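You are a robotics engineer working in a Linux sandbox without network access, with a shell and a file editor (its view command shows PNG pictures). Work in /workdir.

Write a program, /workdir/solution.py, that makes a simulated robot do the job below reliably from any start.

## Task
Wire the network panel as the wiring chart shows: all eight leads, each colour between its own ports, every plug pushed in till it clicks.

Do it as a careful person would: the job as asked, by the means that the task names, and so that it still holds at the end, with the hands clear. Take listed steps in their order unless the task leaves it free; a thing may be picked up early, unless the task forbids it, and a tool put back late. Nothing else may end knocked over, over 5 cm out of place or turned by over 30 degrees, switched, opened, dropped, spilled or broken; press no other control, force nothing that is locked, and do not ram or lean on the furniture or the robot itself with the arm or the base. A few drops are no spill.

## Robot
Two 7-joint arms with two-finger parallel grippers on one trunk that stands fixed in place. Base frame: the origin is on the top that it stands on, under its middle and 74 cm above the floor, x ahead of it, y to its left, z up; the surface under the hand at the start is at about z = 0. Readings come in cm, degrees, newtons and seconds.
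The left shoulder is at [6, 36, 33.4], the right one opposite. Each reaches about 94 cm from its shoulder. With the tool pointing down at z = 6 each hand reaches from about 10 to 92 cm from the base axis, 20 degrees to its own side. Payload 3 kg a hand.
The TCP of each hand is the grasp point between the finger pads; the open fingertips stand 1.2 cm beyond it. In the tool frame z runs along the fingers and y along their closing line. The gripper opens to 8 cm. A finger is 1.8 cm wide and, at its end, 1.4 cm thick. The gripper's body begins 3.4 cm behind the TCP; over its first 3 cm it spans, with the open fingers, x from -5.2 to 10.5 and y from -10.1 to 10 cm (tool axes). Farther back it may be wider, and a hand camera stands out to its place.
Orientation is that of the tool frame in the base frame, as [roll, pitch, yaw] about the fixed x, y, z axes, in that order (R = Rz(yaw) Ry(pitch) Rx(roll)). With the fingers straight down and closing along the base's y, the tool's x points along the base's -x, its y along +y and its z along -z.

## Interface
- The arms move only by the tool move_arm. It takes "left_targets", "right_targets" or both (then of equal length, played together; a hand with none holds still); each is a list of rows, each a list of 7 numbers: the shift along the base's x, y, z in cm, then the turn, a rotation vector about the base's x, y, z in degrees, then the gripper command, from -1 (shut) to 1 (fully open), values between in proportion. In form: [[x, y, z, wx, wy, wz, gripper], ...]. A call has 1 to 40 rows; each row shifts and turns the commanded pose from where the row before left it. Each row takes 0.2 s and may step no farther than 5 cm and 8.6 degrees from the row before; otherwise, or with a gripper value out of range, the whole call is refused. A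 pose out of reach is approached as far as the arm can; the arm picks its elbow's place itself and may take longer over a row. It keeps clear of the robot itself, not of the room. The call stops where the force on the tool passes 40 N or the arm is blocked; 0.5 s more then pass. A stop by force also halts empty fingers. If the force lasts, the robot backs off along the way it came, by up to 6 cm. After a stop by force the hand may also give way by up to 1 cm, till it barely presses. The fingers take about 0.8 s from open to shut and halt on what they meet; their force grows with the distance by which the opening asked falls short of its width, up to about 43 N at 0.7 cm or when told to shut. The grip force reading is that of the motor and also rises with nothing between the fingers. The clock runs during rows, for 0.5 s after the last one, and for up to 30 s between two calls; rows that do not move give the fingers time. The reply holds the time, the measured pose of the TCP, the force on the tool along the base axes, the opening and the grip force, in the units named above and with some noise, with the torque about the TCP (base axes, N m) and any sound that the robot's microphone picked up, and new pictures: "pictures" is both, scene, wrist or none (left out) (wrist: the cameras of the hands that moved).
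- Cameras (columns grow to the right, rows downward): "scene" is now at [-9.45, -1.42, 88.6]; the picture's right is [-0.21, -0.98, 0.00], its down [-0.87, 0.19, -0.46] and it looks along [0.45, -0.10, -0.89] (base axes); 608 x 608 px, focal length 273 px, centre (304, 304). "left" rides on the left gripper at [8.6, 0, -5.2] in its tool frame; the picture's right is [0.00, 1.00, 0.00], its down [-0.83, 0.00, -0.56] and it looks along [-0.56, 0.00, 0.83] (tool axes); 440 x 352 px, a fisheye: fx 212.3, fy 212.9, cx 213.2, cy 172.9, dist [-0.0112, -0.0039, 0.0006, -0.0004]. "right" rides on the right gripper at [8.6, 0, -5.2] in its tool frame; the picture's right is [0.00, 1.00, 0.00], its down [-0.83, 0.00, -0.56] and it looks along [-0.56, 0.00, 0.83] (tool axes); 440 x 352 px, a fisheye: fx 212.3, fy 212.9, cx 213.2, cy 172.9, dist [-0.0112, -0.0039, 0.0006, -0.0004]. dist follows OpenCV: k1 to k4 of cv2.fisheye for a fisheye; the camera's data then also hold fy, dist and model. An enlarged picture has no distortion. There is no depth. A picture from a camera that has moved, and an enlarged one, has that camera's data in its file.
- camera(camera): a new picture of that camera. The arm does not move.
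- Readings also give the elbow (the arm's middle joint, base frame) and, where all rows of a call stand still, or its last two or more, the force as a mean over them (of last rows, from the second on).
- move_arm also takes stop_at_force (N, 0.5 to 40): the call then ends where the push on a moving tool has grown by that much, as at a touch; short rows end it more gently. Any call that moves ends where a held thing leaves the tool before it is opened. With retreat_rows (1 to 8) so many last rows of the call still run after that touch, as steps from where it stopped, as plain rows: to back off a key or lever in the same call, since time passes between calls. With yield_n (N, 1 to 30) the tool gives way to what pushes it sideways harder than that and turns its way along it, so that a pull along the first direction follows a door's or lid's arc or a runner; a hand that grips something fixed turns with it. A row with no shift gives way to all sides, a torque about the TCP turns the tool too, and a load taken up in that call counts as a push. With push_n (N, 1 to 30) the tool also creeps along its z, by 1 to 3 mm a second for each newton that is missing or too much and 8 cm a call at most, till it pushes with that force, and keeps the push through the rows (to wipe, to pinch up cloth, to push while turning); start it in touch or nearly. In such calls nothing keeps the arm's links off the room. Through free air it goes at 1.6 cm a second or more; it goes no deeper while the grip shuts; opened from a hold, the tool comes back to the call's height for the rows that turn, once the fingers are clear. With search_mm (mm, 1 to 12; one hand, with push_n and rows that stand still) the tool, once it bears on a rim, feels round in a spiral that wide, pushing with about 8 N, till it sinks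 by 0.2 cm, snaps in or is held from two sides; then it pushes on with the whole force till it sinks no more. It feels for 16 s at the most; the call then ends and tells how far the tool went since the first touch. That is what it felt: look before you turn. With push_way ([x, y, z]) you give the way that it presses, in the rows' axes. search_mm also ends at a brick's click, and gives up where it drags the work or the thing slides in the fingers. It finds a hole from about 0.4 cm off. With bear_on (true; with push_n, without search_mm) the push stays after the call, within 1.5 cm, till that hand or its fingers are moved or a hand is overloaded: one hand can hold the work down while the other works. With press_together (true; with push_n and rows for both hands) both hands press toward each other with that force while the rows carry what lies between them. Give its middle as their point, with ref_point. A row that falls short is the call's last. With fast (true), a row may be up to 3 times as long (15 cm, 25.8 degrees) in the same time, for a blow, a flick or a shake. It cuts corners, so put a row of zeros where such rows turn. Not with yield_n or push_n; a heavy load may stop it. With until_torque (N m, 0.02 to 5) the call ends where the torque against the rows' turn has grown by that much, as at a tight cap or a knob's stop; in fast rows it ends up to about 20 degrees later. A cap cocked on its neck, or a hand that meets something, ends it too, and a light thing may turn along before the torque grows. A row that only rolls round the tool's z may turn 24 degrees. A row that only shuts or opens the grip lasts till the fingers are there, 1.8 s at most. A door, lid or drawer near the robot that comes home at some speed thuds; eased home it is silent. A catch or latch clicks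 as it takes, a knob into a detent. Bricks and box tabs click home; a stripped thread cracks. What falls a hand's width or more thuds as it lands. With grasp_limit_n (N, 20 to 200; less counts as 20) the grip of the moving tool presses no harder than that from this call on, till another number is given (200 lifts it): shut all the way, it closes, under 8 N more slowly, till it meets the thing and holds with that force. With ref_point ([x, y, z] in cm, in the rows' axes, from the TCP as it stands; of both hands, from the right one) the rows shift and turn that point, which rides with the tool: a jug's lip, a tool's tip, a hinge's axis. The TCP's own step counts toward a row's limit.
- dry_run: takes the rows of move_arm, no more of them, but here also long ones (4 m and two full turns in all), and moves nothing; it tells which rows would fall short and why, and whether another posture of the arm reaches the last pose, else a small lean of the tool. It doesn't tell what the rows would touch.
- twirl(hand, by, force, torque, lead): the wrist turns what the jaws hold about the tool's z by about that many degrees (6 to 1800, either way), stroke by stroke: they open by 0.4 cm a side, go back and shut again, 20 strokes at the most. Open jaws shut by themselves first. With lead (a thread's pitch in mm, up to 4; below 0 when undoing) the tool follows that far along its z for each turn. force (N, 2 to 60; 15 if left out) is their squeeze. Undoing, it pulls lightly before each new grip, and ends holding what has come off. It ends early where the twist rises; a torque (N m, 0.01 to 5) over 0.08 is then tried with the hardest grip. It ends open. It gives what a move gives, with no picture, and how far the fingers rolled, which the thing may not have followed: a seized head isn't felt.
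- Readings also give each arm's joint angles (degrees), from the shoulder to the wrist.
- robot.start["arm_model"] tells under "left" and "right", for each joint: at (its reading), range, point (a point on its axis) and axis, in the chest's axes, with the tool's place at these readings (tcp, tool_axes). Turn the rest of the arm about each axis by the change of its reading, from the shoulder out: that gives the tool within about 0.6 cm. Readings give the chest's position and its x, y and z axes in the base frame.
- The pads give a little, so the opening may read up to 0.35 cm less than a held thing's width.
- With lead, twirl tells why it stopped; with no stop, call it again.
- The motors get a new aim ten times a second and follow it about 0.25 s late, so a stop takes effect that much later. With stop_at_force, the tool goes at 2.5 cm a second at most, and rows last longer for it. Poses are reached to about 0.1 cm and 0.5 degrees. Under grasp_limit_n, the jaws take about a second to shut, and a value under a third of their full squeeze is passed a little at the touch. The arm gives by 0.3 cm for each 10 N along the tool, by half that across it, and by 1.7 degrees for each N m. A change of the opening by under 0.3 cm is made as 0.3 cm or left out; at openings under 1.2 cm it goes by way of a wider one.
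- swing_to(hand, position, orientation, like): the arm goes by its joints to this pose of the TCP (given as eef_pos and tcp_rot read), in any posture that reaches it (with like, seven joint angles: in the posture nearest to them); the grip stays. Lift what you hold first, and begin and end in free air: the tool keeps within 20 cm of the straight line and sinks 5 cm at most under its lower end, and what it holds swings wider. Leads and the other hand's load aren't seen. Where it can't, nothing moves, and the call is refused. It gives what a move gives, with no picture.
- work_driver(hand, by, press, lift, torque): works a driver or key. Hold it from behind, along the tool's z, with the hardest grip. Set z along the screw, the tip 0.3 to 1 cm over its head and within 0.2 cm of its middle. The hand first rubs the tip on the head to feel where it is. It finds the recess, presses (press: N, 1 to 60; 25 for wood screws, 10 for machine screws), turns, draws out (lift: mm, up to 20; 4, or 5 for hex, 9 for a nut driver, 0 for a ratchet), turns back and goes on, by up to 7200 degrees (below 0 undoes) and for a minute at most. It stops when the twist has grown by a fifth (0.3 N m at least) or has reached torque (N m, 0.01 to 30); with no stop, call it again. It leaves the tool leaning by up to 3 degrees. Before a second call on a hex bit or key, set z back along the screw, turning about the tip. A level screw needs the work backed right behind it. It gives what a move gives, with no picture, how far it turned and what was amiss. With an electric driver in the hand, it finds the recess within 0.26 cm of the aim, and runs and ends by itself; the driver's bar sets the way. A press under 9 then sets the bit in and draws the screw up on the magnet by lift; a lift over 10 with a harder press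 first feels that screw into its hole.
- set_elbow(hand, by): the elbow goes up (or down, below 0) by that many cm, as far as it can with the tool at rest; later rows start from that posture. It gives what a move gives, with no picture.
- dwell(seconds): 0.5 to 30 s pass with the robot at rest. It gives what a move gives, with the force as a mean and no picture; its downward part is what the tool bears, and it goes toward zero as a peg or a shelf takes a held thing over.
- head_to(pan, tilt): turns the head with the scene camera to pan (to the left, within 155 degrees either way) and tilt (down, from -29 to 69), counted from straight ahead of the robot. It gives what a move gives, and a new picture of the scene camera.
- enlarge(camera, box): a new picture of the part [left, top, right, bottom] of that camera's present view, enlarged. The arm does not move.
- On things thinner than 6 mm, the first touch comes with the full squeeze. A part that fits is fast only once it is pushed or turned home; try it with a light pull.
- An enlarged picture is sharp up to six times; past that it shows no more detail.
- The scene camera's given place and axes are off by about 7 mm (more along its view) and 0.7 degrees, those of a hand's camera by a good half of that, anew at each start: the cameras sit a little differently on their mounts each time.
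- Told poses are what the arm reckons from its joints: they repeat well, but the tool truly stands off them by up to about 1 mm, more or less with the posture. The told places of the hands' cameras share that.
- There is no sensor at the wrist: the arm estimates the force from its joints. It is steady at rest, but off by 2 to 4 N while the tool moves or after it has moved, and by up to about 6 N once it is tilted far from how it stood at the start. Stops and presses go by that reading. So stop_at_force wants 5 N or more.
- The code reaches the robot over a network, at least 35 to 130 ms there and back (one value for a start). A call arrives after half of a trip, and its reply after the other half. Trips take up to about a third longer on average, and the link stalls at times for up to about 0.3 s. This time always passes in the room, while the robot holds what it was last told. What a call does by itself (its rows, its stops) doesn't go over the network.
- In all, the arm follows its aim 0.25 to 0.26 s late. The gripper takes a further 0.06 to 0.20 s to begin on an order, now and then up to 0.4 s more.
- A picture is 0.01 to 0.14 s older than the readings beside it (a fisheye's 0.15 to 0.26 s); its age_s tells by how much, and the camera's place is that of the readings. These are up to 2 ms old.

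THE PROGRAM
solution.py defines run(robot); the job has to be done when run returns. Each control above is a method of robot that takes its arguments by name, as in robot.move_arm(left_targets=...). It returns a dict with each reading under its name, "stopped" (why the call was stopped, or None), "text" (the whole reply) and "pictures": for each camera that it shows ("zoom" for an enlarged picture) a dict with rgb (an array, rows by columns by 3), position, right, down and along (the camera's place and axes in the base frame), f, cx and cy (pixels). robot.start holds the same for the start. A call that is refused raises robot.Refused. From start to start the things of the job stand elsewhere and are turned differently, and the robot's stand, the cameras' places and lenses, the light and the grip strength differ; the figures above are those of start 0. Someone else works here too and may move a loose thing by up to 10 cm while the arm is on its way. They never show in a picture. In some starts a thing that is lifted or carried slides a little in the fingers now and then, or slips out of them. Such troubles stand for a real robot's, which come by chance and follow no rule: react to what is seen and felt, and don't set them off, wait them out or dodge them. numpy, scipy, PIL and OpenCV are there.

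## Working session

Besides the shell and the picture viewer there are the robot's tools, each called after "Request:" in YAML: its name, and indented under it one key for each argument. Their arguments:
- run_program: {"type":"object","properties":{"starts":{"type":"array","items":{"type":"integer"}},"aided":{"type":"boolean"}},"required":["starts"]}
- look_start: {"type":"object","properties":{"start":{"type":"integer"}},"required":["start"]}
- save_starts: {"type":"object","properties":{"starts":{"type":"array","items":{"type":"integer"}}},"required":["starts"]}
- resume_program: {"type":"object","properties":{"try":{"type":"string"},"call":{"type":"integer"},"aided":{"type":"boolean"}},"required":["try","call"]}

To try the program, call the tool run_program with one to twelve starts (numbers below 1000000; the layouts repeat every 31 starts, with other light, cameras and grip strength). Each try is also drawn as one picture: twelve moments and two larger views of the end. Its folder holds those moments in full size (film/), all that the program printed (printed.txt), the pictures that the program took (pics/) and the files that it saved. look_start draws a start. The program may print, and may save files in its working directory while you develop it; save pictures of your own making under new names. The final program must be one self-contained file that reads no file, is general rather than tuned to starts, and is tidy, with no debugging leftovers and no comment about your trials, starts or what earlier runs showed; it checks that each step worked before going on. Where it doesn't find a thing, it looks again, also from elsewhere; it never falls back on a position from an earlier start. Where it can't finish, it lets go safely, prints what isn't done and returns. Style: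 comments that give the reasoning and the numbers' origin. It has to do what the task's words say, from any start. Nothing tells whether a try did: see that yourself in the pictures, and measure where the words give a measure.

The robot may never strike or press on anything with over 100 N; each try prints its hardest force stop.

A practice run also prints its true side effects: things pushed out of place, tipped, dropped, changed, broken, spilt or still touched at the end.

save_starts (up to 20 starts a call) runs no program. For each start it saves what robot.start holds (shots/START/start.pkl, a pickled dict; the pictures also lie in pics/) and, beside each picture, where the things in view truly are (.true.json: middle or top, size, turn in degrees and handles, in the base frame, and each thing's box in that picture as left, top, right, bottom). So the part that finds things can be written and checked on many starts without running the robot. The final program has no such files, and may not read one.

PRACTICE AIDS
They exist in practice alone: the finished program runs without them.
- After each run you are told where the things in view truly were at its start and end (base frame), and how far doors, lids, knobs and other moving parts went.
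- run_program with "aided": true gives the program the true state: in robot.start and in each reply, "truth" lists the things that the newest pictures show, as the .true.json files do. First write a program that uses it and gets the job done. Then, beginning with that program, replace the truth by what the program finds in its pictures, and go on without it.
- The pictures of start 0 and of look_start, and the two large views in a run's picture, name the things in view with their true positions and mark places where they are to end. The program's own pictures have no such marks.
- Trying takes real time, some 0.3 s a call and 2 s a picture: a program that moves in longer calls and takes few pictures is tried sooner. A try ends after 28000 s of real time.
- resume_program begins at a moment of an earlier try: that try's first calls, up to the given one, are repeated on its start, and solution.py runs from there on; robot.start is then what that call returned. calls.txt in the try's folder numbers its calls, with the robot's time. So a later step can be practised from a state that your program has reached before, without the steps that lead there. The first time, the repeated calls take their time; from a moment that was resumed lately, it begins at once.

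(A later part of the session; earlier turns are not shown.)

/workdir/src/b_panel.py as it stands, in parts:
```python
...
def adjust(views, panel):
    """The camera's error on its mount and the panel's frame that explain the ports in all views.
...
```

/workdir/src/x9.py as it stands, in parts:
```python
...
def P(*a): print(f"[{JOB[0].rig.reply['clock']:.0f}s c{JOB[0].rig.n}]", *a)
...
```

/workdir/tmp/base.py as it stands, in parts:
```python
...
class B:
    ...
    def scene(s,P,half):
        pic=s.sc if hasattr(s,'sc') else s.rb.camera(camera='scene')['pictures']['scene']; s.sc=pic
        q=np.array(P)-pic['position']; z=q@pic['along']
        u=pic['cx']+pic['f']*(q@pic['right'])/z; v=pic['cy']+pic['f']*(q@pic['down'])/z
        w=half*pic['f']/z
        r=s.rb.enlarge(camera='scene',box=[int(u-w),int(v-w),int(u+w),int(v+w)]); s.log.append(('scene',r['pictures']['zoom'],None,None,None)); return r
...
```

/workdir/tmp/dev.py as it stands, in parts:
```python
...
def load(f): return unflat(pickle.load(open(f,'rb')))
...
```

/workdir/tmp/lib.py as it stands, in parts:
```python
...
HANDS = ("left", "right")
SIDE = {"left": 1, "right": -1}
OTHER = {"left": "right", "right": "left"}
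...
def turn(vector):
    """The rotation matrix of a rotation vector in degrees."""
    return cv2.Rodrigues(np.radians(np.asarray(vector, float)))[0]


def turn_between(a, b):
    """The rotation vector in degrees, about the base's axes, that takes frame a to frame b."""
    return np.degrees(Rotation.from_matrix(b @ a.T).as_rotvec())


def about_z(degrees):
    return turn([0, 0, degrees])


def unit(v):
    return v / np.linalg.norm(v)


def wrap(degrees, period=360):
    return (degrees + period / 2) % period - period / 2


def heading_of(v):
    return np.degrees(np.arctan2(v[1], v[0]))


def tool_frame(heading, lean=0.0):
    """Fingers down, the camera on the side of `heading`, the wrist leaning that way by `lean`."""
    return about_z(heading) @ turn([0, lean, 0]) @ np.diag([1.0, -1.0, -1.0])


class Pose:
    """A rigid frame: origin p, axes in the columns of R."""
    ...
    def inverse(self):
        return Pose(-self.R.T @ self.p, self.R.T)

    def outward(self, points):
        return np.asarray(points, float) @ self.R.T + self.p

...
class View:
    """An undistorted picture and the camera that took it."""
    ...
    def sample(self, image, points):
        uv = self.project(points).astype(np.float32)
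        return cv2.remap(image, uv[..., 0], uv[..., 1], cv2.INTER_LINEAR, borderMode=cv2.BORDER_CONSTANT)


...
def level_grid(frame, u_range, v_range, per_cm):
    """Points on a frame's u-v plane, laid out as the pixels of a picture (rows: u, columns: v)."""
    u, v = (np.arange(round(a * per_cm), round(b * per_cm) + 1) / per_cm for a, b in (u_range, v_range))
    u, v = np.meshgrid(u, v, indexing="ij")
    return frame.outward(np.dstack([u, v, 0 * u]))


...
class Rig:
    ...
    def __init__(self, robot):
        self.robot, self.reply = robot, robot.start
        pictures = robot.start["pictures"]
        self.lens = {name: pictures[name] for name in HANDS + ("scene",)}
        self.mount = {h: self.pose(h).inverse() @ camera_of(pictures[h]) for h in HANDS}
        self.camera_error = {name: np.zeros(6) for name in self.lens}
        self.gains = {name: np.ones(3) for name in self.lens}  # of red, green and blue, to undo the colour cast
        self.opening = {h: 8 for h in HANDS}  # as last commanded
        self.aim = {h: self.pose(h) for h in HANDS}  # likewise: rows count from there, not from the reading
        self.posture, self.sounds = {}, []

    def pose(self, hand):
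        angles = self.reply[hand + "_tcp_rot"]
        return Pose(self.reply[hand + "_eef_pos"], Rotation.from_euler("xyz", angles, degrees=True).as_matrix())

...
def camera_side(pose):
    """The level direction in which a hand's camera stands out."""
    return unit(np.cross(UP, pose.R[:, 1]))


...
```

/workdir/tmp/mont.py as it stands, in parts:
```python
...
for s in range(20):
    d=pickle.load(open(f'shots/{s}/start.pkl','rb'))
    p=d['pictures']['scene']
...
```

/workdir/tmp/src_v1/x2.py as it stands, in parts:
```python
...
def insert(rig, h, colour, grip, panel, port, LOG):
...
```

View /workdir/tmp/a.png

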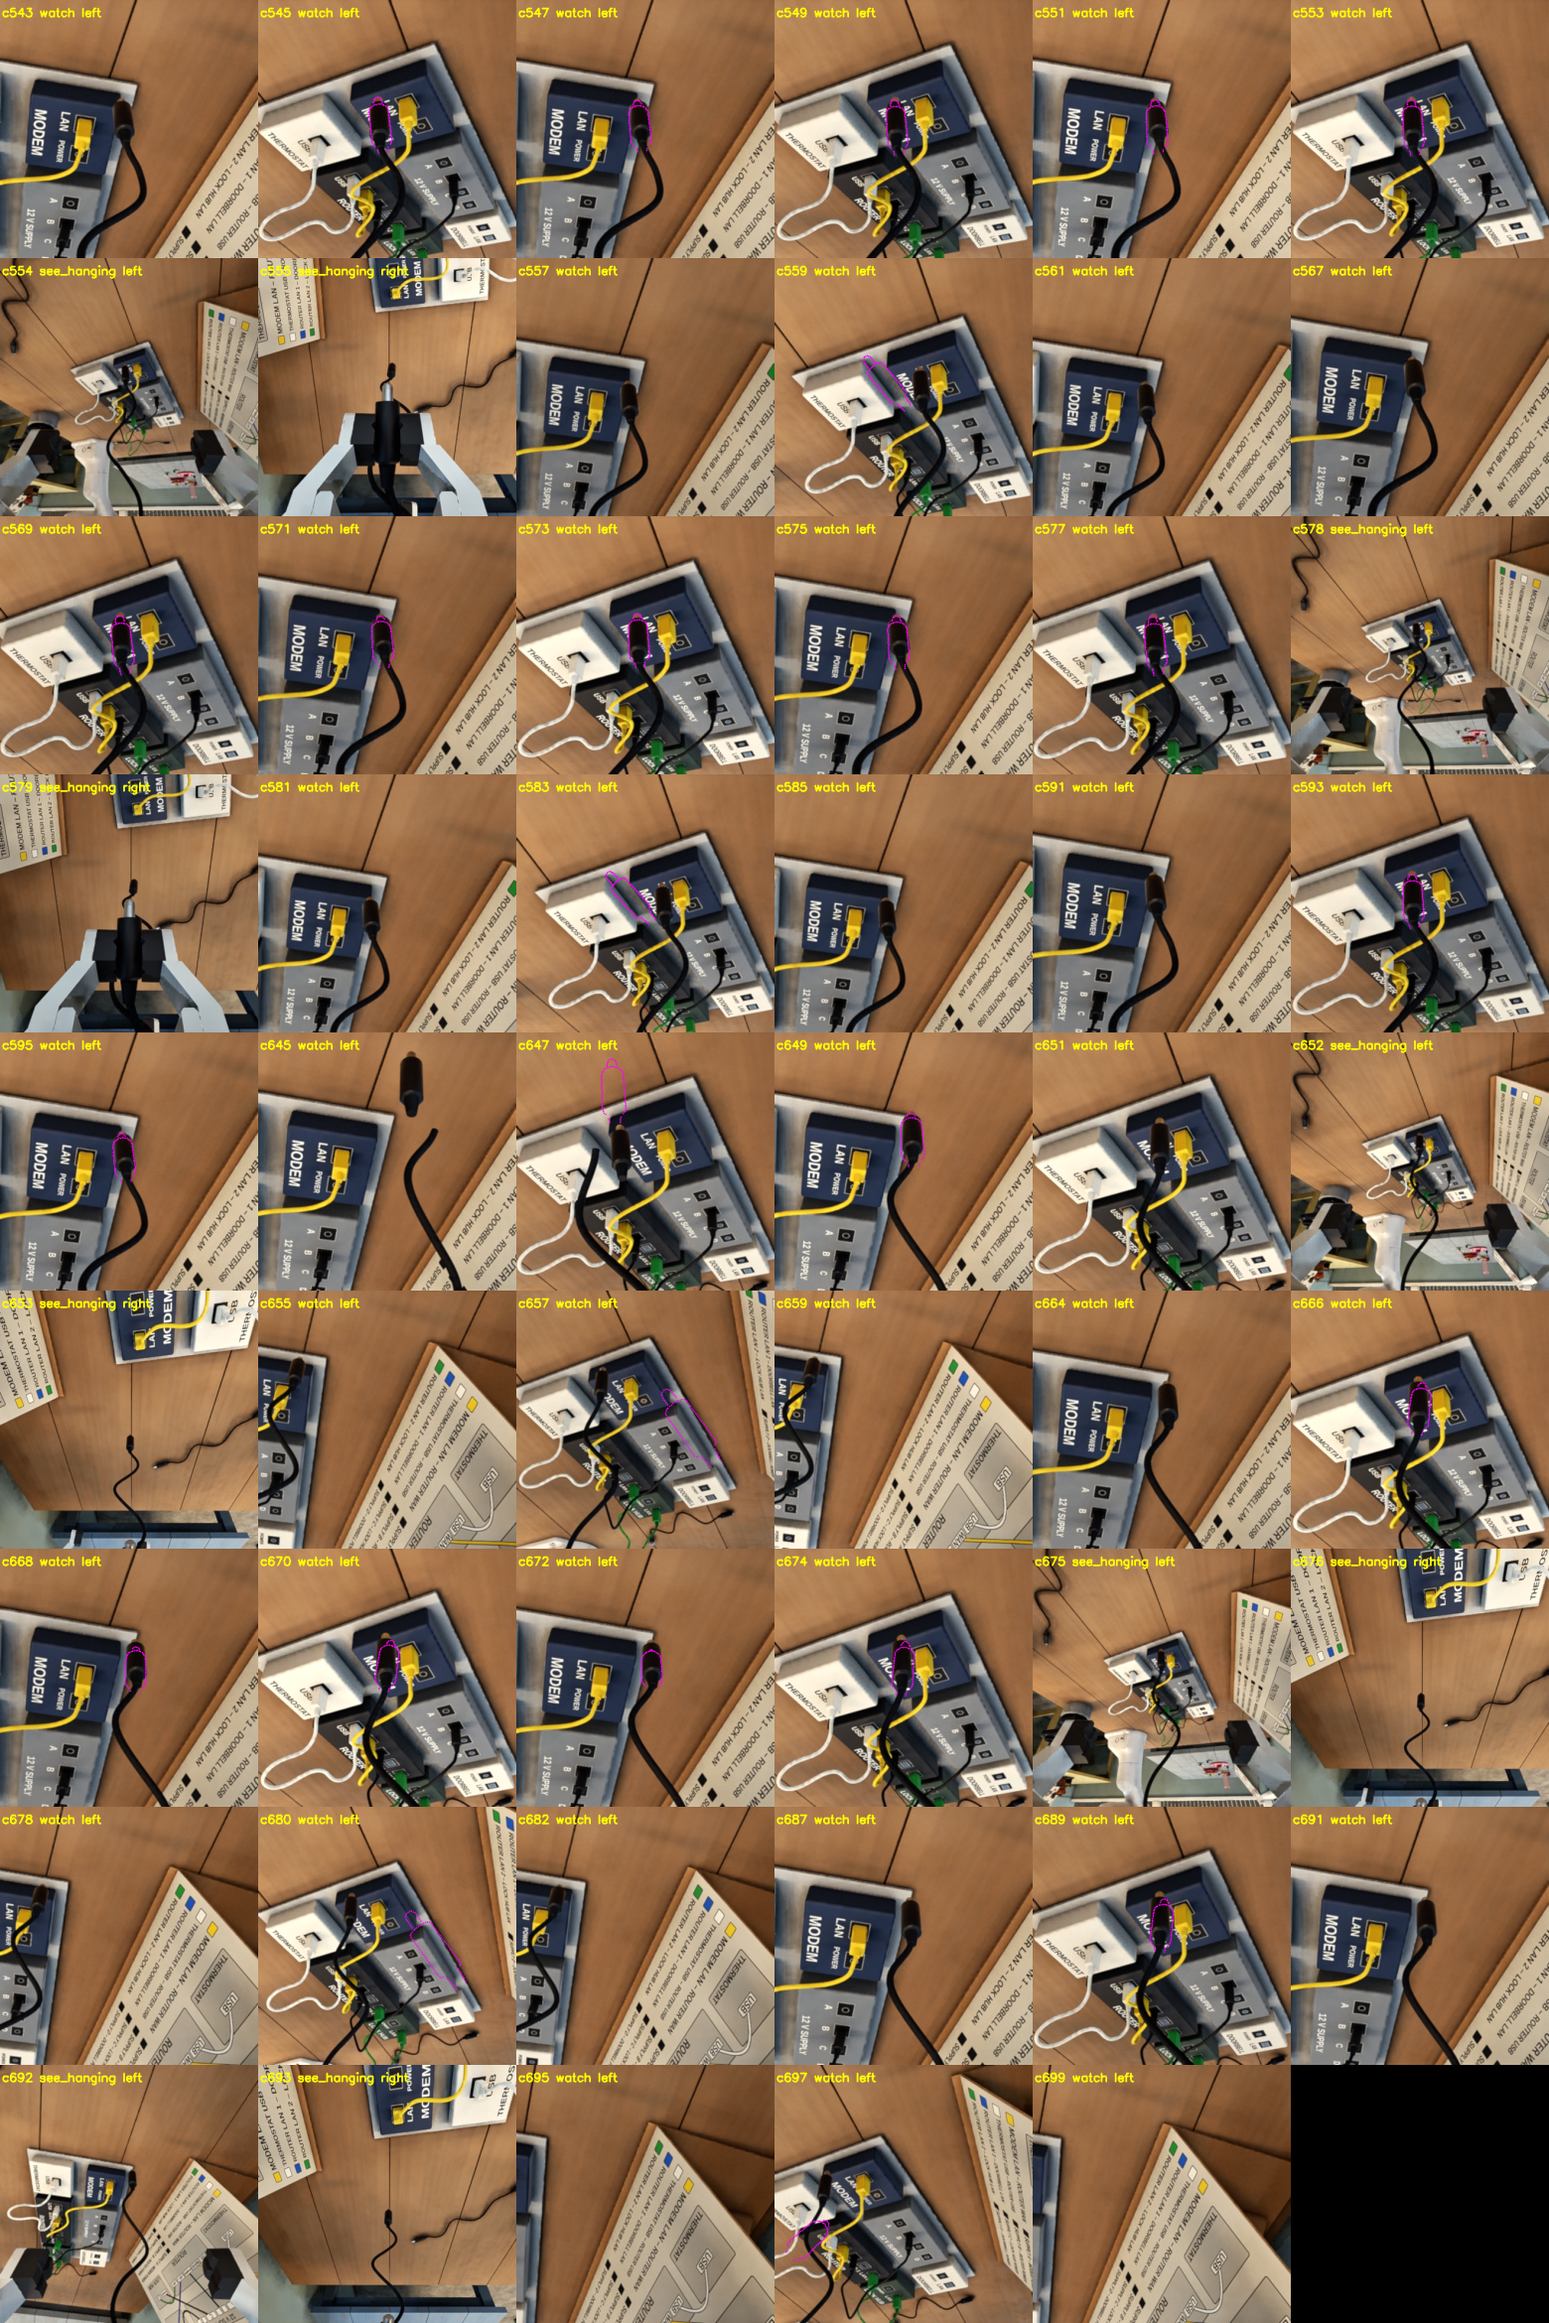

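```bash
cd /workdir && grep -h "short" runs/021_start38/printed.txt | sed -n 1,6p | cut -c1-260; grep -h "short" runs/021_start36/printed.txt | cut -c1-220| sed -n '1,2p;19,34p'; grep -h calib runs/021_start38/printed.txt; python - <<'E'
import pickle,numpy as np
s=pickle.load(open('/workdir/shots/0/start.pkl','rb'))
m=s['arm_model']
print(m.keys())
for h in('left','right'):
    print(h,{k:v for k,v in m[h].items() if k!='joints'} if isinstance(m[h],dict) else '')
    for j in m[h]['joints']: print(j)
E
grep -c "left the tool" runs/0{19,20,21}*/printed.txt; head -c 1500 runs/021_start38/calls.txt
```

```text
[79s c51]   text: left hand out of reach, approached as far as the arm can: row 6 (row 6: the arm would meet the other arm; short by 0.9 cm and 1.0 degrees) | right hand out of reach, approached as far as the arm can: row 6 (row 6: the arm would meet the other
[79s c51] short left [44. 21. 18.] [0.  1.  4.1] [-2.  0. -0.] [153.3, 20.6, -136.5, 153.4, 44.8, 46.9, -107.6]
[79s c51] short right [44.  10.5 34. ] [ 0.  -0.7 -4.1] [18.  0.  0.] [27.7, 9.3, 23.1, 113.1, -2.0, 55.9, -38.6]
[83s c54]   text: left hand out of reach, approached as far as the arm can: row 8 (row 8: the arm would meet the other arm; short by 0.9 cm and 1.0 degrees) | right hand out of reach, approached as far as the arm can: row 8 (row 8: the arm would meet the other
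[83s c54] short left [44. 21. 18.] [0. 1. 4.] [-3.  0.  0.] [151.5, 21.2, -134.7, 153.4, 45.9, 47.1, -108.0]
[83s c54] short right [44.  10.5 34. ] [-0.  -0.7 -4. ] [18.  0. -0.] [27.5, 9.3, 23.4, 112.9, -2.0, 56.5, -38.4]
[65s c41]   text: right hand out of reach, approached as far as the arm can: row 1 (row 1: the arm would meet the other arm; short by 2.6 cm and 5.0 degrees)
[65s c41] short right [46.5 21.3 31.5] [-2.4 -8.  -1.5] [ -0.  -0. -17.] [31.4, 13.4, 21.6, 108.0, -2.3, 55.7, -37.3]
[616s c323] short right [46.5 21.3 31.5] [-2.5 -8.1 -1.5] [ -0.   0. -17.] [30.9, 13.4, 22.1, 108.0, -2.1, 55.9, -37.1]
blue lead: a hand fell short of its aim
[626s c328]   text: right hand out of reach, approached as far as the arm can: row 1 (row 1: the arm would meet the other arm; short by 2.6 cm and 5.0 degrees)
[626s c328] short right [46.5 21.3 31.5] [-2.3 -8.  -1.4] [  0.  -0. -17.] [31.3, 13.3, 21.7, 108.1, -2.4, 55.4, -37.2]
blue lead: a hand fell short of its aim
[637s c333]   text: right hand out of reach, approached as far as the arm can: row 1 (row 1: the arm would meet the other arm; short by 2.7 cm and 5.0 degrees)
[637s c333] short right [46.5 21.3 31.5] [-2.4 -8.1 -1.4] [ -0.   0. -18.] [30.2, 13.3, 22.8, 108.0, -2.4, 56.0, -36.6]
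blue lead: a hand fell short of its aim
[679s c353]   text: left hand out of reach, approached as far as the arm can: row 9 (row 9: joint 2, 7 at its end (1 is at the shoulder); short by 0.3 cm and 4.0 degrees)
[679s c353] short left [44.  35.5 37. ] [-1.8 19.   5. ] [   5.  -20. -153.] [85.5, -98.7, -43.8, 124.6, -67.5, 132.3, -208.7]
[679s c353] short right [44. 13. 30.] [  1.5 -50.8   1.6] [-5. -1.  3.] [5.9, -26.2, -8.2, 147.6, -4.0, 58.0, -92.9]
blue lead: a hand fell short of its aim
[686s c358]   text: left hand out of reach, approached as far as the arm can: row 3 (row 3: joint 2, 7 at its end (1 is at the shoulder); short by 0.2 cm and 7.0 degrees)
[686s c358] short left [44.  35.5 37. ] [-1.9 18.4  5.1] [   4.  -20. -154.] [86.2, -98.7, -43.4, 124.7, -67.0, 132.6, -208.7]
[686s c358] short right [44. 13. 30.] [  2.  -62.    1.9] [-5.  0.  1.] [0.3, -22.1, -17.3, 142.9, -7.7, 58.6, -102.6]
blue lead: a hand fell short of its aim
[25s c15] calib left True [-0.06 -0.24  0.1  -0.04  0.01  0.13] [ 32.15 -13.98   3.35] [1.03 1.   0.98] [9.7, -22.4, -29.8, 140.9, -12.7, 59.5, -101.6]
[43s c26] calib right True [ 0.31 -0.26 -0.6   0.21 -0.36  0.18] [ 32.15 -13.98   3.37] [1.04 1.01 0.95] [-5.7, -20.1, -15.4, 141.1, -5.9, 58.5, -106.8]
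dict_keys(['left', 'right'])
left {'at': [21.3, 4.55, 4.0, 110.8, -0.35, 64.68, 25.49], 'range': [[-164.0, 164.0], [-99.0, 99.0], [-164.0, 164.0], [6.0, 174.0], [-164.0, 164.0], [-33.0, 179.0], [-209.0, 119.0]], 'point': [[6.0, 36.0, 0.0], [6.0, 36.0, 0.0], [8.34, 35.09, 31.5], [15.77, 31.57, 30.85], [50.32, 15.19, 21.87], [50.32, 15.19, 21.87], [58.26, 11.41, 11.17]], 'axis': [[0.0, 0.0, -1.0], [0.3633, 0.9317, 0.0], [-0.0739, 0.0288, -0.9968], [0.4272, 0.9041, -0.0055], [-0.8161, 0.3883, 0.428], [0.4296, 0.903, 0.0], [0.0003, -0.0002, 1.0]], 'slides': [False, False, False, False, False, False, False], 'tcp': [58.26, 11.41, 1.17], 'tool_axes': [[-1.0, -0.0009, 0.0003], [-0.0009, 1.0, 0.0002], [-0.0003, 0.0002, -1.0]]}
runs/019_start3/printed.txt:0
runs/019_start5/printed.txt:3
runs/019_start7/printed.txt:0
runs/020_start31/printed.txt:0
runs/020_start32/printed.txt:0
runs/020_start35/printed.txt:0
runs/020_start36/printed.txt:0
runs/020_start37/printed.txt:0
runs/020_start39/printed.txt:0
runs/020_start40/printed.txt:0
runs/020_start41/printed.txt:0
runs/020_start42/printed.txt:0
runs/020_start43/printed.txt:0
runs/020_start45/printed.txt:0
runs/020_start46/printed.txt:0
runs/021_start33/printed.txt:0
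runs/021_start34/printed.txt:0
runs/021_start36/printed.txt:2
runs/021_start38/printed.txt:4
1 4.2 s move_arm
2 4.2 s enlarge
3 4.6 s enlarge
4 8.8 s move_arm
5 8.9 s enlarge
6 11.3 s move_arm
7 11.4 s enlarge
8 14.6 s move_arm
9 14.6 s enlarge
10 16.4 s move_arm
11 16.5 s enlarge
12 18.2 s move_arm
13 18.3 s enlarge
14 23.5 s move_arm
15 25.2 s swing_to
16 29.1 s move_arm
17 29.2 s enlarge
18 31.6 s move_arm
19 31.6 s enlarge
20 34.8 s move_arm
21 34.9 s enlarge
22 36.7 s move_arm
23 36.7 s enlarge
24 38.5 s move_arm
25 38.6 s enlarge
26 42.8 s move_arm
27 44.0 s enlarge
28 44.1 s enlarge
29 44.4 s enlarge
30 44.5 s enlarge
31 44.8 s dry_run
32 49.0 s move_arm
33 49.1 s enlarge
34 50.5 s move_arm
35 52.3 s move_arm
36 53.7 s move_arm
37 53.8 s dry_run
38 59.0 s move_arm
39 63.0 s move_arm
40 64.4 s move_arm
41 64.4 s enlarge
42 66.2 s move_arm
43 66.3 s enlarge
44 68.2 s move_arm
45 68.2 s enlarge
46 70.3 s move_arm
47 72.5 s move_arm
48 74.4 s move_arm
49 76.2 s move_arm
50 76.3 s enlarge
51 79.3 s move_arm
52 79.4 s enlarge
53 80.8 s dwell
54 82.9 s move_arm
55 83.0 s enlarge
56 84.4 s dwell
57 86.4 s move_arm
58 86.5 s enlarge
59 87.8 s dwell
60 89.7 s move_arm
61 89.8 s enlarge
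62 91.1 s dwell
63 92.9 s move_arm
64 93.0 s enlarge
65 94.3 s dwell
66 96.2 s move_arm
67 96.3 s enlarge
68 97.7 s dwell
69 99.5 s move_arm
70 99.6 s enlarge
71 100.9 s dwell
72 102.7 s move_arm
73 102.8 s enlarge
74 104.2 s dwell
75 106.0 s move_arm
76 106.1 s enlarge
77 107.5 s dwell
78 109.3 s move_arm
79 109.4 s enlarge
80 111.0 s dwell
81 112.3 s move_arm
82 115.5 s move_arm
83 119.Traceback (most recent call last):
  File "<stdin>", line 7, in <module>
KeyError: 'joints'
```

```bash
cd /workdir && cat > tmp/t22.py <<'E'
import sys; sys.path.insert(0,'/workdir/tmp')
from dev import *
for r in sys.argv[1:]:
    D=load(f'/workdir/runs/{r}/log.pkl'); L=D['log']; P=D['state']['panel']['left']
    print(r)
    for e in L:
        if e['tag']=='look_at_panel':
            _,seen,ag=adjust([e['view']],P)
            print(e['n'],(P.inverse()@seen).p.round(2),turn_between(P.R,seen.R).round(2),ag)
E
python tmp/t22.py 021_start38 021_start36 021_start34; cat src/b_panel.py
```

```text
021_start38
27 [ 0.04 -0.45  0.  ] [ 0.    0.   -0.17] 16
86 [ 0.05 -0.45  0.  ] [ 0.    0.   -0.17] 16
277 [-0.06 -0.5   0.  ] [0.   0.   0.15] 14
393 [-0.07 -0.53  0.  ] [0.   0.   0.16] 16
463 [-0.03 -0.51  0.  ] [0.   0.   0.17] 14
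521 [-0.03 -0.5   0.  ] [0.   0.   0.16] 14
767 [-0.03 -0.51  0.  ] [0.   0.   0.17] 14
953 [-0.04 -0.51  0.  ] [0.   0.   0.17] 14
1117 [-0.34 -0.58  0.01] [ 0.    0.   -0.79] 12
1172 [-0.35 -0.6   0.01] [ 0.    0.   -0.78] 12
1251 [-0.37 -0.6   0.01] [ 0.    0.   -0.78] 12
1325 [-0.42 -0.63  0.01] [ 0.    0.   -0.78] 12
1487 [-0.41 -0.64  0.01] [ 0.    0.   -0.78] 12
1662 [-0.42 -0.64  0.01] [ 0.    0.   -0.78] 12
1809 [-0.4  -0.63  0.01] [ 0.    0.   -0.78] 12
021_start36
28 [-0.88  0.15  0.04] [ 0.    0.   -0.43] 16
111 [-0.94  0.14  0.04] [ 0.    0.   -0.42] 14
190 [-0.97  0.15  0.04] [ 0.    0.   -0.42] 12
240 [-0.99  0.16  0.04] [ 0.    0.   -0.42] 10
374 [-1.    0.16  0.04] [ 0.    0.   -0.42] 10
407 [-0.99  0.17  0.04] [ 0.    0.   -0.41] 10
440 [-0.99  0.17  0.04] [ 0.    0.   -0.41] 10
513 [-1.    0.17  0.04] [ 0.    0.   -0.42] 10
631 [-1.    0.16  0.04] [ 0.    0.   -0.42] 10
837 [-0.99  0.16  0.04] [ 0.    0.   -0.42] 10
906 [-1.08  0.14  0.03] [ 0.    0.   -0.41] 9
963 [-0.99  0.16  0.04] [ 0.    0.   -0.42] 10
1023 [-1.    0.17  0.04] [ 0.    0.   -0.42] 9
021_start34
27 [ 0.   -0.03  0.04] [ 0.    0.   -0.02] 16
77 [-0.06 -0.    0.04] [ 0.    0.   -0.02] 14
151 [-0.12  0.02  0.04] [ 0.    0.   -0.09] 12
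219 [-0.1   0.02  0.04] [ 0.    0.   -0.09] 12
288 [-0.17  0.14  0.04] [ 0.    0.   -0.09] 10
393 [-0.2   0.15  0.04] [ 0.    0.   -0.19] 9
451 [-0.21  0.15  0.04] [ 0.    0.   -0.19] 9
505 [-0.22  0.28  0.04] [ 0.    0.   -0.19] 8
590 [-0.19  0.28  0.04] [ 0.    0.   -0.19] 8
650 [-0.18  0.28  0.04] [ 0.    0.   -0.19] 8
867 [-0.19  0.28  0.04] [ 0.    0.   -0.19] 8
1134 [-0.11  0.17  0.04] [ 0.    0.   -0.19] 9
1295 [-0.06  0.16  0.04] [ 0.    0.   -0.21] 9


# ---------------------------------------------------------------- finding the panel

PORT_PX = 25  # pixels to the cm at which ports are matched


def find_panel(view):
    """The panel's frame, good to about a centimetre, by the pattern of its light and dark devices."""
    per_cm, middle = 3, np.array([4.5, 0, 0])
    grid = level_grid(Pose([0, 0, TOP], np.eye(3)), (0, 75), (-60, 60), per_cm)
    rgb = view.sample(view.rgb, grid).astype(np.float32)
    # Two channels: log brightness, and redness, which sets the wooden table apart.
    seen = np.dstack([np.log(rgb.mean(2) + 20), 5 * (rgb[..., 0] - rgb[..., 2]) / (rgb.sum(2) + 30)])
    best_score, best = 0.5, None
    for yaw in range(-30, 31):
        u, v, _ = level_grid(Pose(middle, about_z(-yaw)), (-16, 16), (-24, 24), per_cm).transpose(2, 0, 1)
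        pattern = np.full(u.shape + (2,), (np.log(112), 1.0), np.float32)
        for u0, u1, v0, v1, brightness in [(-6.5, 14.3, -19.4, 19.4, 0.65)] + DEVICES:
            pattern[(u > u0) & (u < u1) & (v > v0) & (v < v1)] = (np.log(230 * brightness + 20), 0)
        _, score, _, (column, row) = cv2.minMaxLoc(cv2.matchTemplate(seen, pattern, cv2.TM_CCOEFF_NORMED))
        if score > best_score:
            centre = grid[row + 16 * per_cm, column + 24 * per_cm]
            best_score, best = score, Pose(centre - about_z(yaw) @ middle, about_z(yaw))
    return best


def colour_gains(views, panel):
    """Gains for red, green and blue that make the supply's top, which is grey, look grey."""
    grid = level_grid(panel, (7, 13), (-7, 7), 3)
    pixels = np.vstack([view.sample(view.rgb, grid)[view.holds(view.project(grid), 2)] for view in views])
    if len(pixels) == 0:
        return np.ones(3)
    shares = np.median((pixels + 1.0) / (pixels + 1.0).mean(1, keepdims=True), axis=0)
    return 1 / shares


def port_frame(panel, name):
    return panel @ Pose([*PORTS[name][:2], 0], np.eye(3))


def port_pattern(kind):
    """A port's two bright outlines, and a mask of the dark frame that they bound."""
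    u, v, _ = level_grid(Pose(np.zeros(3), np.eye(3)), (-1.2, 1.2), (-1.2, 1.2), PORT_PX).transpose(2, 0, 1)

    def box(along_u, along_v):
        return np.maximum(abs(u) - along_u / 2, abs(v) - along_v / 2)
    outer = box(1.8, 2.1)
    inner = {"lan": box(1.05, 1.4), "usb": box(0.68, 1.45), "power": np.hypot(u, v) - 0.38}[kind]
    lines = np.exp(-(outer / 0.07) ** 2) + np.exp(-(inner / 0.07) ** 2)
    return lines.astype(np.float32), ((outer < 0.06) & (inner > -0.06)).astype(np.float32)


def port_scores(view, panel, name, reach):
    """How well a port's pattern fits at each shift within `reach` of where the panel's frame puts it."""
    frame, span = port_frame(panel, name), (-1.2 - reach, 1.2 + reach)
    if not view.holds(view.project(level_grid(frame, (-1, 1), (-1, 1), 1))).all():
        return None
    patch = view.sample(cv2.cvtColor(view.rgb, cv2.COLOR_RGB2GRAY), level_grid(frame, span, span, PORT_PX))
    lines, mask = port_pattern(PORTS[name][2])
    scores = cv2.matchTemplate(patch.astype(np.float32), lines, cv2.TM_CCOEFF_NORMED, mask=mask)
    return np.where(abs(scores) <= 1, scores, 0)


def find_port(view, panel, name, reach):
    """The pixel of a port's middle, or None."""
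    scores = port_scores(view, panel, name, reach)
    if scores is None:
        return None
    _, best, _, (j, i) = cv2.minMaxLoc(scores)
    if best < 0.55 or not (0 < i < len(scores) - 1 and 0 < j < len(scores) - 1):
        return None

    def summit(a, b, c):
        return 0.5 * (a - c) / (a - 2 * b + c - 1e-9)
    peak = np.array([i + summit(*scores[i - 1:i + 2, j]), j + summit(*scores[i, j - 1:j + 2])])
    return view.project(port_frame(panel, name).outward([*(peak - (len(scores) - 1) / 2) / PORT_PX, 0]))


def recentre(views, panel):
    """Shifts the panel's frame to where all its ports fit at once; the scene camera is off by up to 3 cm."""
    maps = [port_scores(view, panel, name, 4.4) for view in views for name in PORTS]
    slack = np.ones((PORT_PX, PORT_PX))  # the hand camera is not yet calibrated either
    votes = [cv2.dilate(np.maximum(m - 0.4, 0), slack) for m in maps if m is not None]
    if not votes:
        return panel
    total = cv2.GaussianBlur(sum(votes), (0, 0), PORT_PX / 4)
    j, i = cv2.minMaxLoc(total)[3]
    return panel @ Pose([*(np.array([i, j]) - (len(total) - 1) / 2) / PORT_PX, 0], np.eye(3))


def adjust(views, panel):
    """The camera's error on its mount and the panel's frame that explain the ports in all views.

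    Returns them with the number of ports that agree to 0.1 cm. The priors are the
    stated errors of the mount (0.4 cm, 0.4 degrees) against 0.03 cm for a sighting."""
    x, panel = np.zeros(10), recentre(views, panel)

    def apply(x):
        for view in views:
            view.camera = view.told.nudged(x[:6])
        return panel.nudged([*x[6:9], 0, 0, x[9]])

    def misses(x):
        frame = apply(x)
        out = []
        for view, name, pixel in sightings:
            point = port_frame(frame, name).p
            out += list((view.project(point) - pixel) / view.f * np.linalg.norm(point - view.camera.p))
        return np.concatenate([out, x[:6] * 0.03 / 0.4, [x[8] * 0.3], x[[6, 7, 9]] * 0.003])

    for reach in (1.6, 0.8, 0.4):
        frame = apply(x)
        sightings = [(view, name, find_port(view, frame, name, reach)) for view in views for name in PORTS]
        sightings = [s for s in sightings if s[2] is not None]
        x = least_squares(misses, x, loss="cauchy", f_scale=reach / 4).x
    agreeing = int((np.hypot(*misses(x)[:2 * len(sightings)].reshape(-1, 2).T) < 0.1).sum())
    return x[:6], apply(x), agreeing


def looks_empty(view, bare, panel, name):
    """Whether a port looks as in the view of the bare panel. It then matches to 1.0, or 0.65 with a cord across; filled, to 0.25 at most."""
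    def patch(view, half):
        grey = cv2.GaussianBlur(cv2.cvtColor(view.rgb, cv2.COLOR_RGB2GRAY), (0, 0), 0.8)
        return view.sample(grey, level_grid(port_frame(panel, name), (-half, half), (-half, half), 12))
    return cv2.matchTemplate(patch(view, 0.9), patch(bare, 0.7), cv2.TM_CCOEFF_NORMED).max() > 0.5
```

```bash
cd /workdir && python - <<'E'
import sys; sys.path.insert(0,'tmp')
from dev import *
import json,glob
ims=[]
for s in (0,1,2,4,5,7,9,12):
    d=pickle.load(open(f'shots/{s}/start.pkl','rb')); v=View(d['pictures']['scene'])
    g=level_grid(Pose([0,0,0],np.eye(3)),(-10,100),(-100,100),2.5)[::-1,::-1]
    im=v.sample(v.rgb,g).copy()
    for y in range(-100,101,20): cv2.line(im,(int((100-y)*2.5),0),(int((100-y)*2.5),8),(255,255,0),1)
    for x in range(0,101,20): cv2.line(im,(0,int((100-x)*2.5)),(8,int((100-x)*2.5)),(255,255,0),1)
    cv2.putText(im,str(s),(12,24),0,.7,(255,0,255),2); ims.append(im)
cv2.imwrite('tmp/a.png',np.vstack([np.hstack(ims[i:i+2]) for i in range(0,8,2)])[...,::-1])
P=[]
for f in glob.glob('shots/*/pics/*scene.true.json'):
    t=json.load(open(f)); 
    P+= [x for x in (t if isinstance(t,list) else t['things'])]
print(P[0])
a=np.array([p.get('middle',p.get('top')) for p in P if 'plug' in json.dumps(p)]); print(a.min(0),a.max(0))
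E
```

```text
{'name': 'yellow network lead', 'centre': [35.7, 11.7, 0.3], 'corners': [[25.5, 11.7, 0.7], [25.5, 11.7, 0.7], [45.9, 11.6, 0.7], [45.9, 11.6, 0.7]], 'top_z': 0.7, 'box': [215, 292, 231, 342]}Traceback (most recent call last):
  File "<stdin>", line 18, in <module>
    return umr_minimum(a, axis, None, out, keepdims, initial, where)
TypeError: '<=' not supported between instances of 'NoneType' and 'NoneType'
```

View /workdir/tmp/a.png

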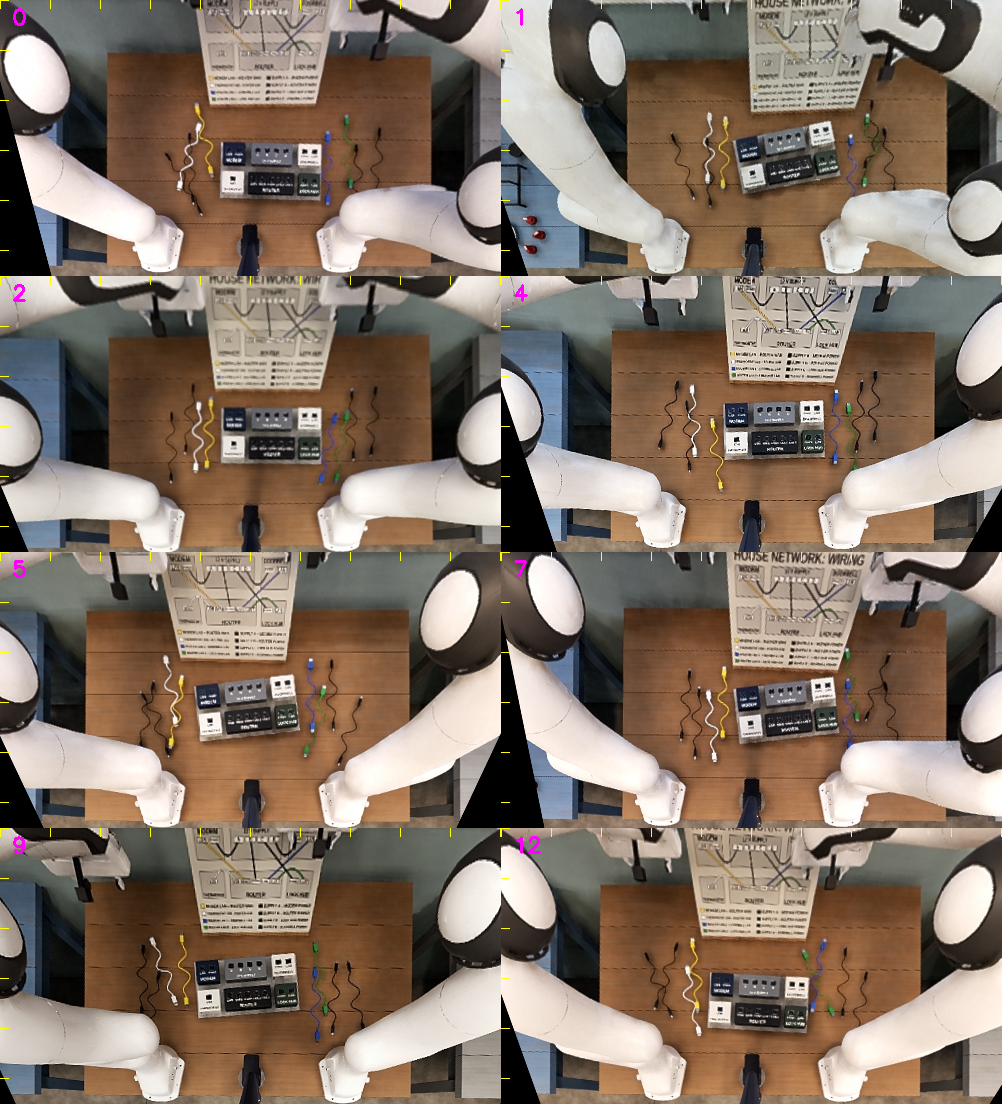

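```bash
cd /workdir && grep -h "short" runs/021_start38/printed.txt | grep -E "c29[4-8]|c307" | grep -v text | cut -c1-220; cat > tmp/kin.py <<'E'
import sys; sys.path.insert(0,'/workdir/tmp')
from dev import *
from scipy.optimize import least_squares
M=pickle.load(open('/workdir/shots/0/start.pkl','rb'))['arm_model']; CH=np.array([0,0,33.38])
def fk(h,q):
    m=M[h]; T=Pose(np.zeros(3),np.eye(3)); pts=[]; axes=[]
    for i in range(7):
        p=np.array(m['point'][i])+CH; a=np.array(m['axis'][i]); pts.append(T.outward(p)); axes.append(T.R@a)
        R=turn(unit(a)*(q[i]-m['at'][i])); T=T@Pose(p-R@p,R)
    return T@Pose(np.array(m['tcp'])+CH,np.array(m['tool_axes']).T),np.array(pts),np.array(axes)
def like(h,pose):
    s=SIDE[h]; b=heading_of(pose.p-[6,36*s,0]); tw=wrap(s*(heading_of(camera_side(pose))-b)-135)+135
    return np.array([-s*b,0,0,120,0,60,tw-180])
def ik(h,pose,q3=0,q0=None):
    q0=like(h,pose) if q0 is None else q0
    def f(q):
        T,_,_=fk(h,q); return np.concatenate([T.p-pose.p,turn_between(pose.R,T.R)*.5,[(q[2]-q3)*.1]])
    r=least_squares(f,q0); return r.x,np.linalg.norm(r.fun[:6])
def caps(h,q):
    T,p,a=fk(h,q); z=T.R[:,2]
    return {'upper':(p[0],p[3],6),'fore':(p[3],p[4],5.5),'j6':(p[4],T.p-20.7*z,5),'wrist':(T.p-11*z,T.p-26*z,4.4),
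            'body':(T.outward([0,-8,-7]),T.outward([0,8,-7]),3.3),'fing':(T.outward([0,-4,-1]),T.outward([0,4,-1]),2),'cam':(T.outward([9,0,-6.5]),T.outward([-3.5,0,-6.5]),2)}
def gap(ql,qr):
    t=np.linspace(0,1,12)[:,None]; best=(99,)
    for k,(a,b,r) in caps('left',ql).items():
        for l,(c,d,s) in caps('right',qr).items():
            g=np.linalg.norm((a+t*(b-a))[:,None]-(c+t*(d-c))[None],axis=2).min()-r-s
            best=min(best,(round(g,1),k,l))
    return best
if __name__=='__main__':
    print(gap([153.3, 20.6, -136.5, 153.4, 44.8, 46.9, -107.6],[27.7, 9.3, 23.1, 113.1, -2.0, 55.9, -38.6]))
    T,p,a=fk('left',[153.3, 20.6, -136.5, 153.4, 44.8, 46.9, -107.6]); print(T.p,p.round(1))
    T,p,a=fk('right',[27.7, 9.3, 23.1, 113.1, -2.0, 55.9, -38.6]); print(T.p,p.round(1))
E
python tmp/kin.py
```

```text
[468s c294] short left [43.5 14.5 12.4] [-2.3  1.2 -0.8] [-0.  0. -0.] [111.8, -67.8, -116.3, 169.3, -5.3, -32.8, -118.1]
[472s c297] short left [46. 52. 32.] [ -8.1 -29.4  -9.5] [-52. -28.  -3.] [50.1, -39.7, -41.7, 173.8, 89.6, 20.9, -169.1]
[473s c298] short left [37.9 22.6 30. ] [ 0.2 -0.  -7.1] [-0. -0. -0.] [46.2, -38.2, -37.6, 173.7, 89.5, 23.7, -167.6]
[493s c307] short left [43.6 14.3 12.2] [-2.2  1.  -0.6] [-0.  0. -1.] [111.3, -70.5, -113.1, 168.8, 3.4, -32.7, -125.1]
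(np.float64(6.5), 'cam', 'cam')
[43.97960857 21.95515858 22.05420284] [[ 6.  36.  33.4]
 [ 6.  36.  33.4]
 [-3.9 31.  63. ]
 [ 3.6 28.4 65.1]
 [35.8 25.7 42.6]
 [35.8 25.7 42.6]
 [44.1 25.  31.6]]
[44.02971247  9.83698212 29.94519771] [[  6.  -36.   33.4]
 [  6.  -36.   33.4]
 [ 10.5 -33.6  64.6]
 [ 15.7 -27.3  63.3]
 [ 38.5   1.8  50.2]
 [ 38.5   1.8  50.2]
 [ 44.    9.3  39.9]]
```

```bash
cd /workdir && cat > tmp/t23.py <<'E'
from kin import *
np.set_printoptions(suppress=True,precision=1,linewidth=150)
T,p,a=fk('left',[111.8, -67.8, -116.3, 169.3, -5.3, -32.8, -118.1]); print(T.p,T.R[:,2]*10,T.R[:,0]*10,p[3],p[4])
for st in ([44,29,0],[44,16,0]):
    st=np.array(st,float)
    def staged(h,o,z,l): return Pose(st+[0,SIDE[h]*o,z],tool_frame(90*SIDE[h],l))
    def aimed(h,pt,d,R): return Pose(pt-R@(np.array([8.6,0,-5.2])+d*np.array([-.56,0,.83])),R)
    for h in HANDS:
        o=OTHER[h]; s=SIDE[h]; mid=st+[0,0,15]
        for hn,H in dict(table=staged(o,6.5,37,15),t25=staged(o,6.5,37,-10),fine=staged(o,5.5,34,-15)).items():
            qh,e=ik(o,H); out=[]
            for n,P in dict(ready=staged(h,16,30,5),s1=aimed(h,mid,27,tool_frame(90*s+18,5)),s2=aimed(h,mid,24,tool_frame(90*s-18,15)),grip=staged(h,.25,15,33),rel=staged(h,5,18,15)).items():
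                q,e=ik(h,P); out.append(f"{n} {gap(*((q,qh) if h=='left' else (qh,q)))}".replace('np.float64',''))
            print(st[1],h,hn,' | '.join(out).replace("'",""))
E
cd tmp && python t23.py
```

```text
[41.2 15.7 11.6] [ 3.8 -7.7 -5.1] [ 2.5  6.2 -7.4] [24.2 61.7 41.9] [25.4 27.9 22. ]
29.0 left table ready ((15.0), fore, cam) | s1 ((7.3), wrist, cam) | s2 ((9.5), cam, fing) | grip ((6.0), fore, fing) | rel ((7.2), fore, body)
29.0 left t25 ready ((10.4), fore, j6) | s1 ((3.6), j6, j6) | s2 ((5.7), fore, wrist) | grip ((3.6), fore, body) | rel ((4.3), fore, body)
29.0 left fine ready ((7.1), fore, j6) | s1 ((0.1), j6, j6) | s2 ((2.3), fore, j6) | grip ((1.6), fore, body) | rel ((2.3), fore, body)
29.0 right table ready ((15.4), cam, cam) | s1 ((7.3), cam, wrist) | s2 ((9.5), fing, cam) | grip ((12.0), fing, wrist) | rel ((9.4), cam, j6)
29.0 right t25 ready ((11.8), j6, j6) | s1 ((3.6), j6, j6) | s2 ((7.4), cam, wrist) | grip ((10.0), cam, j6) | rel ((6.2), cam, j6)
29.0 right fine ready ((8.3), j6, j6) | s1 ((0.1), j6, j6) | s2 ((4.3), cam, cam) | grip ((6.9), cam, j6) | rel ((3.9), cam, j6)
16.0 left table ready ((15.4), cam, cam) | s1 ((7.3), wrist, cam) | s2 ((9.5), cam, fing) | grip ((7.0), fore, fing) | rel ((9.3), j6, cam)
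16.0 left t25 ready ((11.8), j6, j6) | s1 ((3.6), j6, j6) | s2 ((7.4), wrist, cam) | grip ((5.8), fore, body) | rel ((6.1), j6, cam)
16.0 left fine ready ((8.3), j6, j6) | s1 ((0.1), j6, j6) | s2 ((4.3), cam, cam) | grip ((3.3), fore, body) | rel ((3.8), j6, cam)
16.0 right table ready ((15.4), cam, cam) | s1 ((7.3), cam, wrist) | s2 ((9.5), fing, cam) | grip ((11.6), fing, fore) | rel ((9.4), cam, j6)
16.0 right t25 ready ((11.8), j6, j6) | s1 ((3.6), j6, j6) | s2 ((7.4), cam, wrist) | grip ((10.0), cam, j6) | rel ((6.2), cam, j6)
16.0 right fine ready ((8.3), j6, j6) | s1 ((0.1), j6, j6) | s2 ((4.3), cam, cam) | grip ((6.8), cam, j6) | rel ((3.9), cam, j6)
```

```bash
cd /workdir && cat > tmp/t24.py <<'E'
from kin import *
np.set_printoptions(suppress=True,precision=0,linewidth=170)
def aimed(h,pt,d,R): return Pose(pt-R@(np.array([8.6,0,-5.2])+d*np.array([-.56,0,.83])),R)
for st in ([44,27,0],[44,15,0],[39,20,0]):
  st=np.array(st,float)
  for psi in (0,15,30,45):
    def staged(h,o,z,l,sw=0):
        hd=90*SIDE[h]+psi+sw; return Pose(st+about_z(hd)@[o,0,z],tool_frame(hd,l))
    for h in HANDS:
        o=OTHER[h]; s=SIDE[h]; z=10 if h=='left' else 16; mid=st+[0,0,z+2]; H0=90*s+psi
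        H=staged(o,5.5,z+21,-15); qh,e=ik(o,H); out=[f'holder J4 {qh[3]:.0f} e{e:.0f}']
        for n,P in {'-45':aimed(h,mid,24,tool_frame(H0-45,25)),'+45':aimed(h,mid,24,tool_frame(H0+45,25)),'fr':aimed(h,mid,24,tool_frame(H0,38)),'grip':staged(h,.25,z+2,33),'kink':staged(h,0,z+5,63),'rel':staged(h,3.5,z+3,40)}.items():
            q,e=ik(h,P); g=gap(*((q,qh) if h=='left' else (qh,q))); out.append(f"{n} {g[0]:.0f}{g[1][0]}{g[2][0]} {q[3]:.0f}/{q[5]:.0f}"+('!' if e>.1 else ''))
        print(st[:2],psi,h[0],' | '.join(out))
E
cd tmp && python t24.py
```

```text
[44. 27.] 0 l holder J4 66 e0 | -45 2fj 129/69 | +45 7bb 179/33 | fr 12fj 150/61 | grip 1fb 154/38 | kink 9fc 150/69 | rel 6fc 153/48
[44. 27.] 0 r holder J4 142 e0 | -45 7bb 123/26 | +45 7bb 79/70 | fr 13cc 124/27 | grip 7cj 101/23 | kink 10fc 103/32 | rel 12cw 108/22
[44. 27.] 15 l holder J4 67 e0 | -45 4fj 137/64 | +45 7bb 186/28 | fr 13cc 161/54 | grip 2fb 157/31 | kink 9fc 156/62 | rel 6fc 159/40
[44. 27.] 15 r holder J4 142 e0 | -45 7bb 125/23 | +45 7bb 56/85 | fr 13cc 114/42 | grip 7cj 97/34 | kink 10fc 101/45 | rel 12cj 103/35
[44. 27.] 30 l holder J4 68 e0 | -45 6fj 145/59 | +45 7bb 189/25 | fr 13cc 172/45 | grip 2fc 158/24 | kink 9fc 162/56 | rel 6fc 163/32
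[44. 27.] 30 r holder J4 141 e0 | -45 7bb 122/27 | +45 6bb 26/101! | fr 13cc 99/57 | grip 7cj 91/46 | kink 10fc 93/59 | rel 11cf 95/49
[44. 27.] 45 l holder J4 68 e0 | -45 7bb 153/53 | +45 7bb 187/27 | fr 13cc 183/33 | grip 2fc 157/16 | kink 8fc 166/-49! | rel 5fc 164/25
[44. 27.] 45 r holder J4 141 e0 | -45 7bb 116/35 | +45 5bb 27/101! | fr 13cc 80/73 | grip 6bf 83/58 | kink 10fc 81/74 | rel 10cf 83/63
[44. 15.] 0 l holder J4 99 e0 | -45 5fj 129/65 | +45 7bb 179/19 | fr 13cc 155/51 | grip 2fb 150/31 | kink 9fc 150/61 | rel 6fc 152/40
[44. 15.] 0 r holder J4 135 e0 | -45 7bb 143/21 | +45 7bb 101/67 | fr 13cc 139/32 | grip 7cj 121/22 | kink 10fc 123/40 | rel 11cf 126/25
[44. 15.] 15 l holder J4 99 e0 | -45 7fj 138/59 | +45 7bb 182/15 | fr 13cc 166/41 | grip 3fb 151/23 | kink 9fc 155/55 | rel 6fc 156/31
[44. 15.] 15 r holder J4 134 e0 | -45 7bb 144/20 | +45 7bb 87/77 | fr 13cc 128/46 | grip 7cj 118/33 | kink 10fc 120/52 | rel 10cf 122/37
[44. 15.] 30 l holder J4 100 e0 | -45 7bb 147/52 | +45 7bb 179/18 | fr 13cc 175/27 | grip 2fb 150/15 | kink 9fc 151/-97 | rel 12cf 161/-39
[44. 15.] 30 r holder J4 134 e0 | -45 7bb 140/26 | +45 6jf 71/88 | fr 13cc 115/59 | grip 6bf 113/44 | kink 10fc 113/64 | rel 9cf 115/49
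[44. 15.] 45 l holder J4 100 e0 | -45 7bb 156/45 | +45 7bb 173/26 | fr 13cc 179/7 | grip 7jc 163/-30 | kink 10uw 162/-76 | rel 12cf 169/-43
[44. 15.] 45 r holder J4 133 e0 | -45 7bb 133/36 | +45 4jf 49/101 | fr 13cc 99/72 | grip 4bf 107/54 | kink 10fc 103/76 | rel 8bf 105/61
[39. 20.] 0 l holder J4 95 e0 | -45 3fj 139/65 | +45 7bb 189/36 | fr 13cc 162/56 | grip 2fb 161/32 | kink 9fc 159/64 | rel 6fc 162/42
[39. 20.] 0 r holder J4 145 e0 | -45 7bb 139/23 | +45 7bb 103/63 | fr 13cc 139/25 | grip 7cj 119/18 | kink 10cf 121/35 | rel 11cf 124/19
[39. 20.] 15 l holder J4 96 e0 | -45 6fj 147/60 | +45 7bb 193/36 | fr 13cc 173/49 | grip 2fc 162/25 | kink 9fc 165/58 | rel 6fc 166/34
[39. 20.] 15 r holder J4 145 e0 | -45 7bb 141/20 | +45 7bb 89/74 | fr 13cc 130/40 | grip 7cj 117/29 | kink 10fc 119/46 | rel 10cf 121/32
[39. 20.] 30 l holder J4 96 e0 | -45 7bb 155/55 | +45 7bb 192/36 | fr 13cc 186/40 | grip 2fc 161/18 | kink 9cf 173/-26! | rel 5fc 168/26
[39. 20.] 30 r holder J4 144 e0 | -45 7bb 139/24 | +45 7bb 73/85 | fr 13cc 118/54 | grip 6bf 112/40 | kink 10fc 113/59 | rel 10cf 115/45
[39. 20.] 45 l holder J4 96 e0 | -45 7bb 164/50 | +45 7bb 186/37 | fr 13cc 202/38 | grip 7jc 174/-35 | kink 4uw 171/-83 | rel 12cf 179/-49
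[39. 20.] 45 r holder J4 144 e0 | -45 7bb 133/32 | +45 6jf 51/98 | fr 13cc 103/67 | grip 5bf 106/51 | kink 10fc 104/71 | rel 9cf 106/57
```

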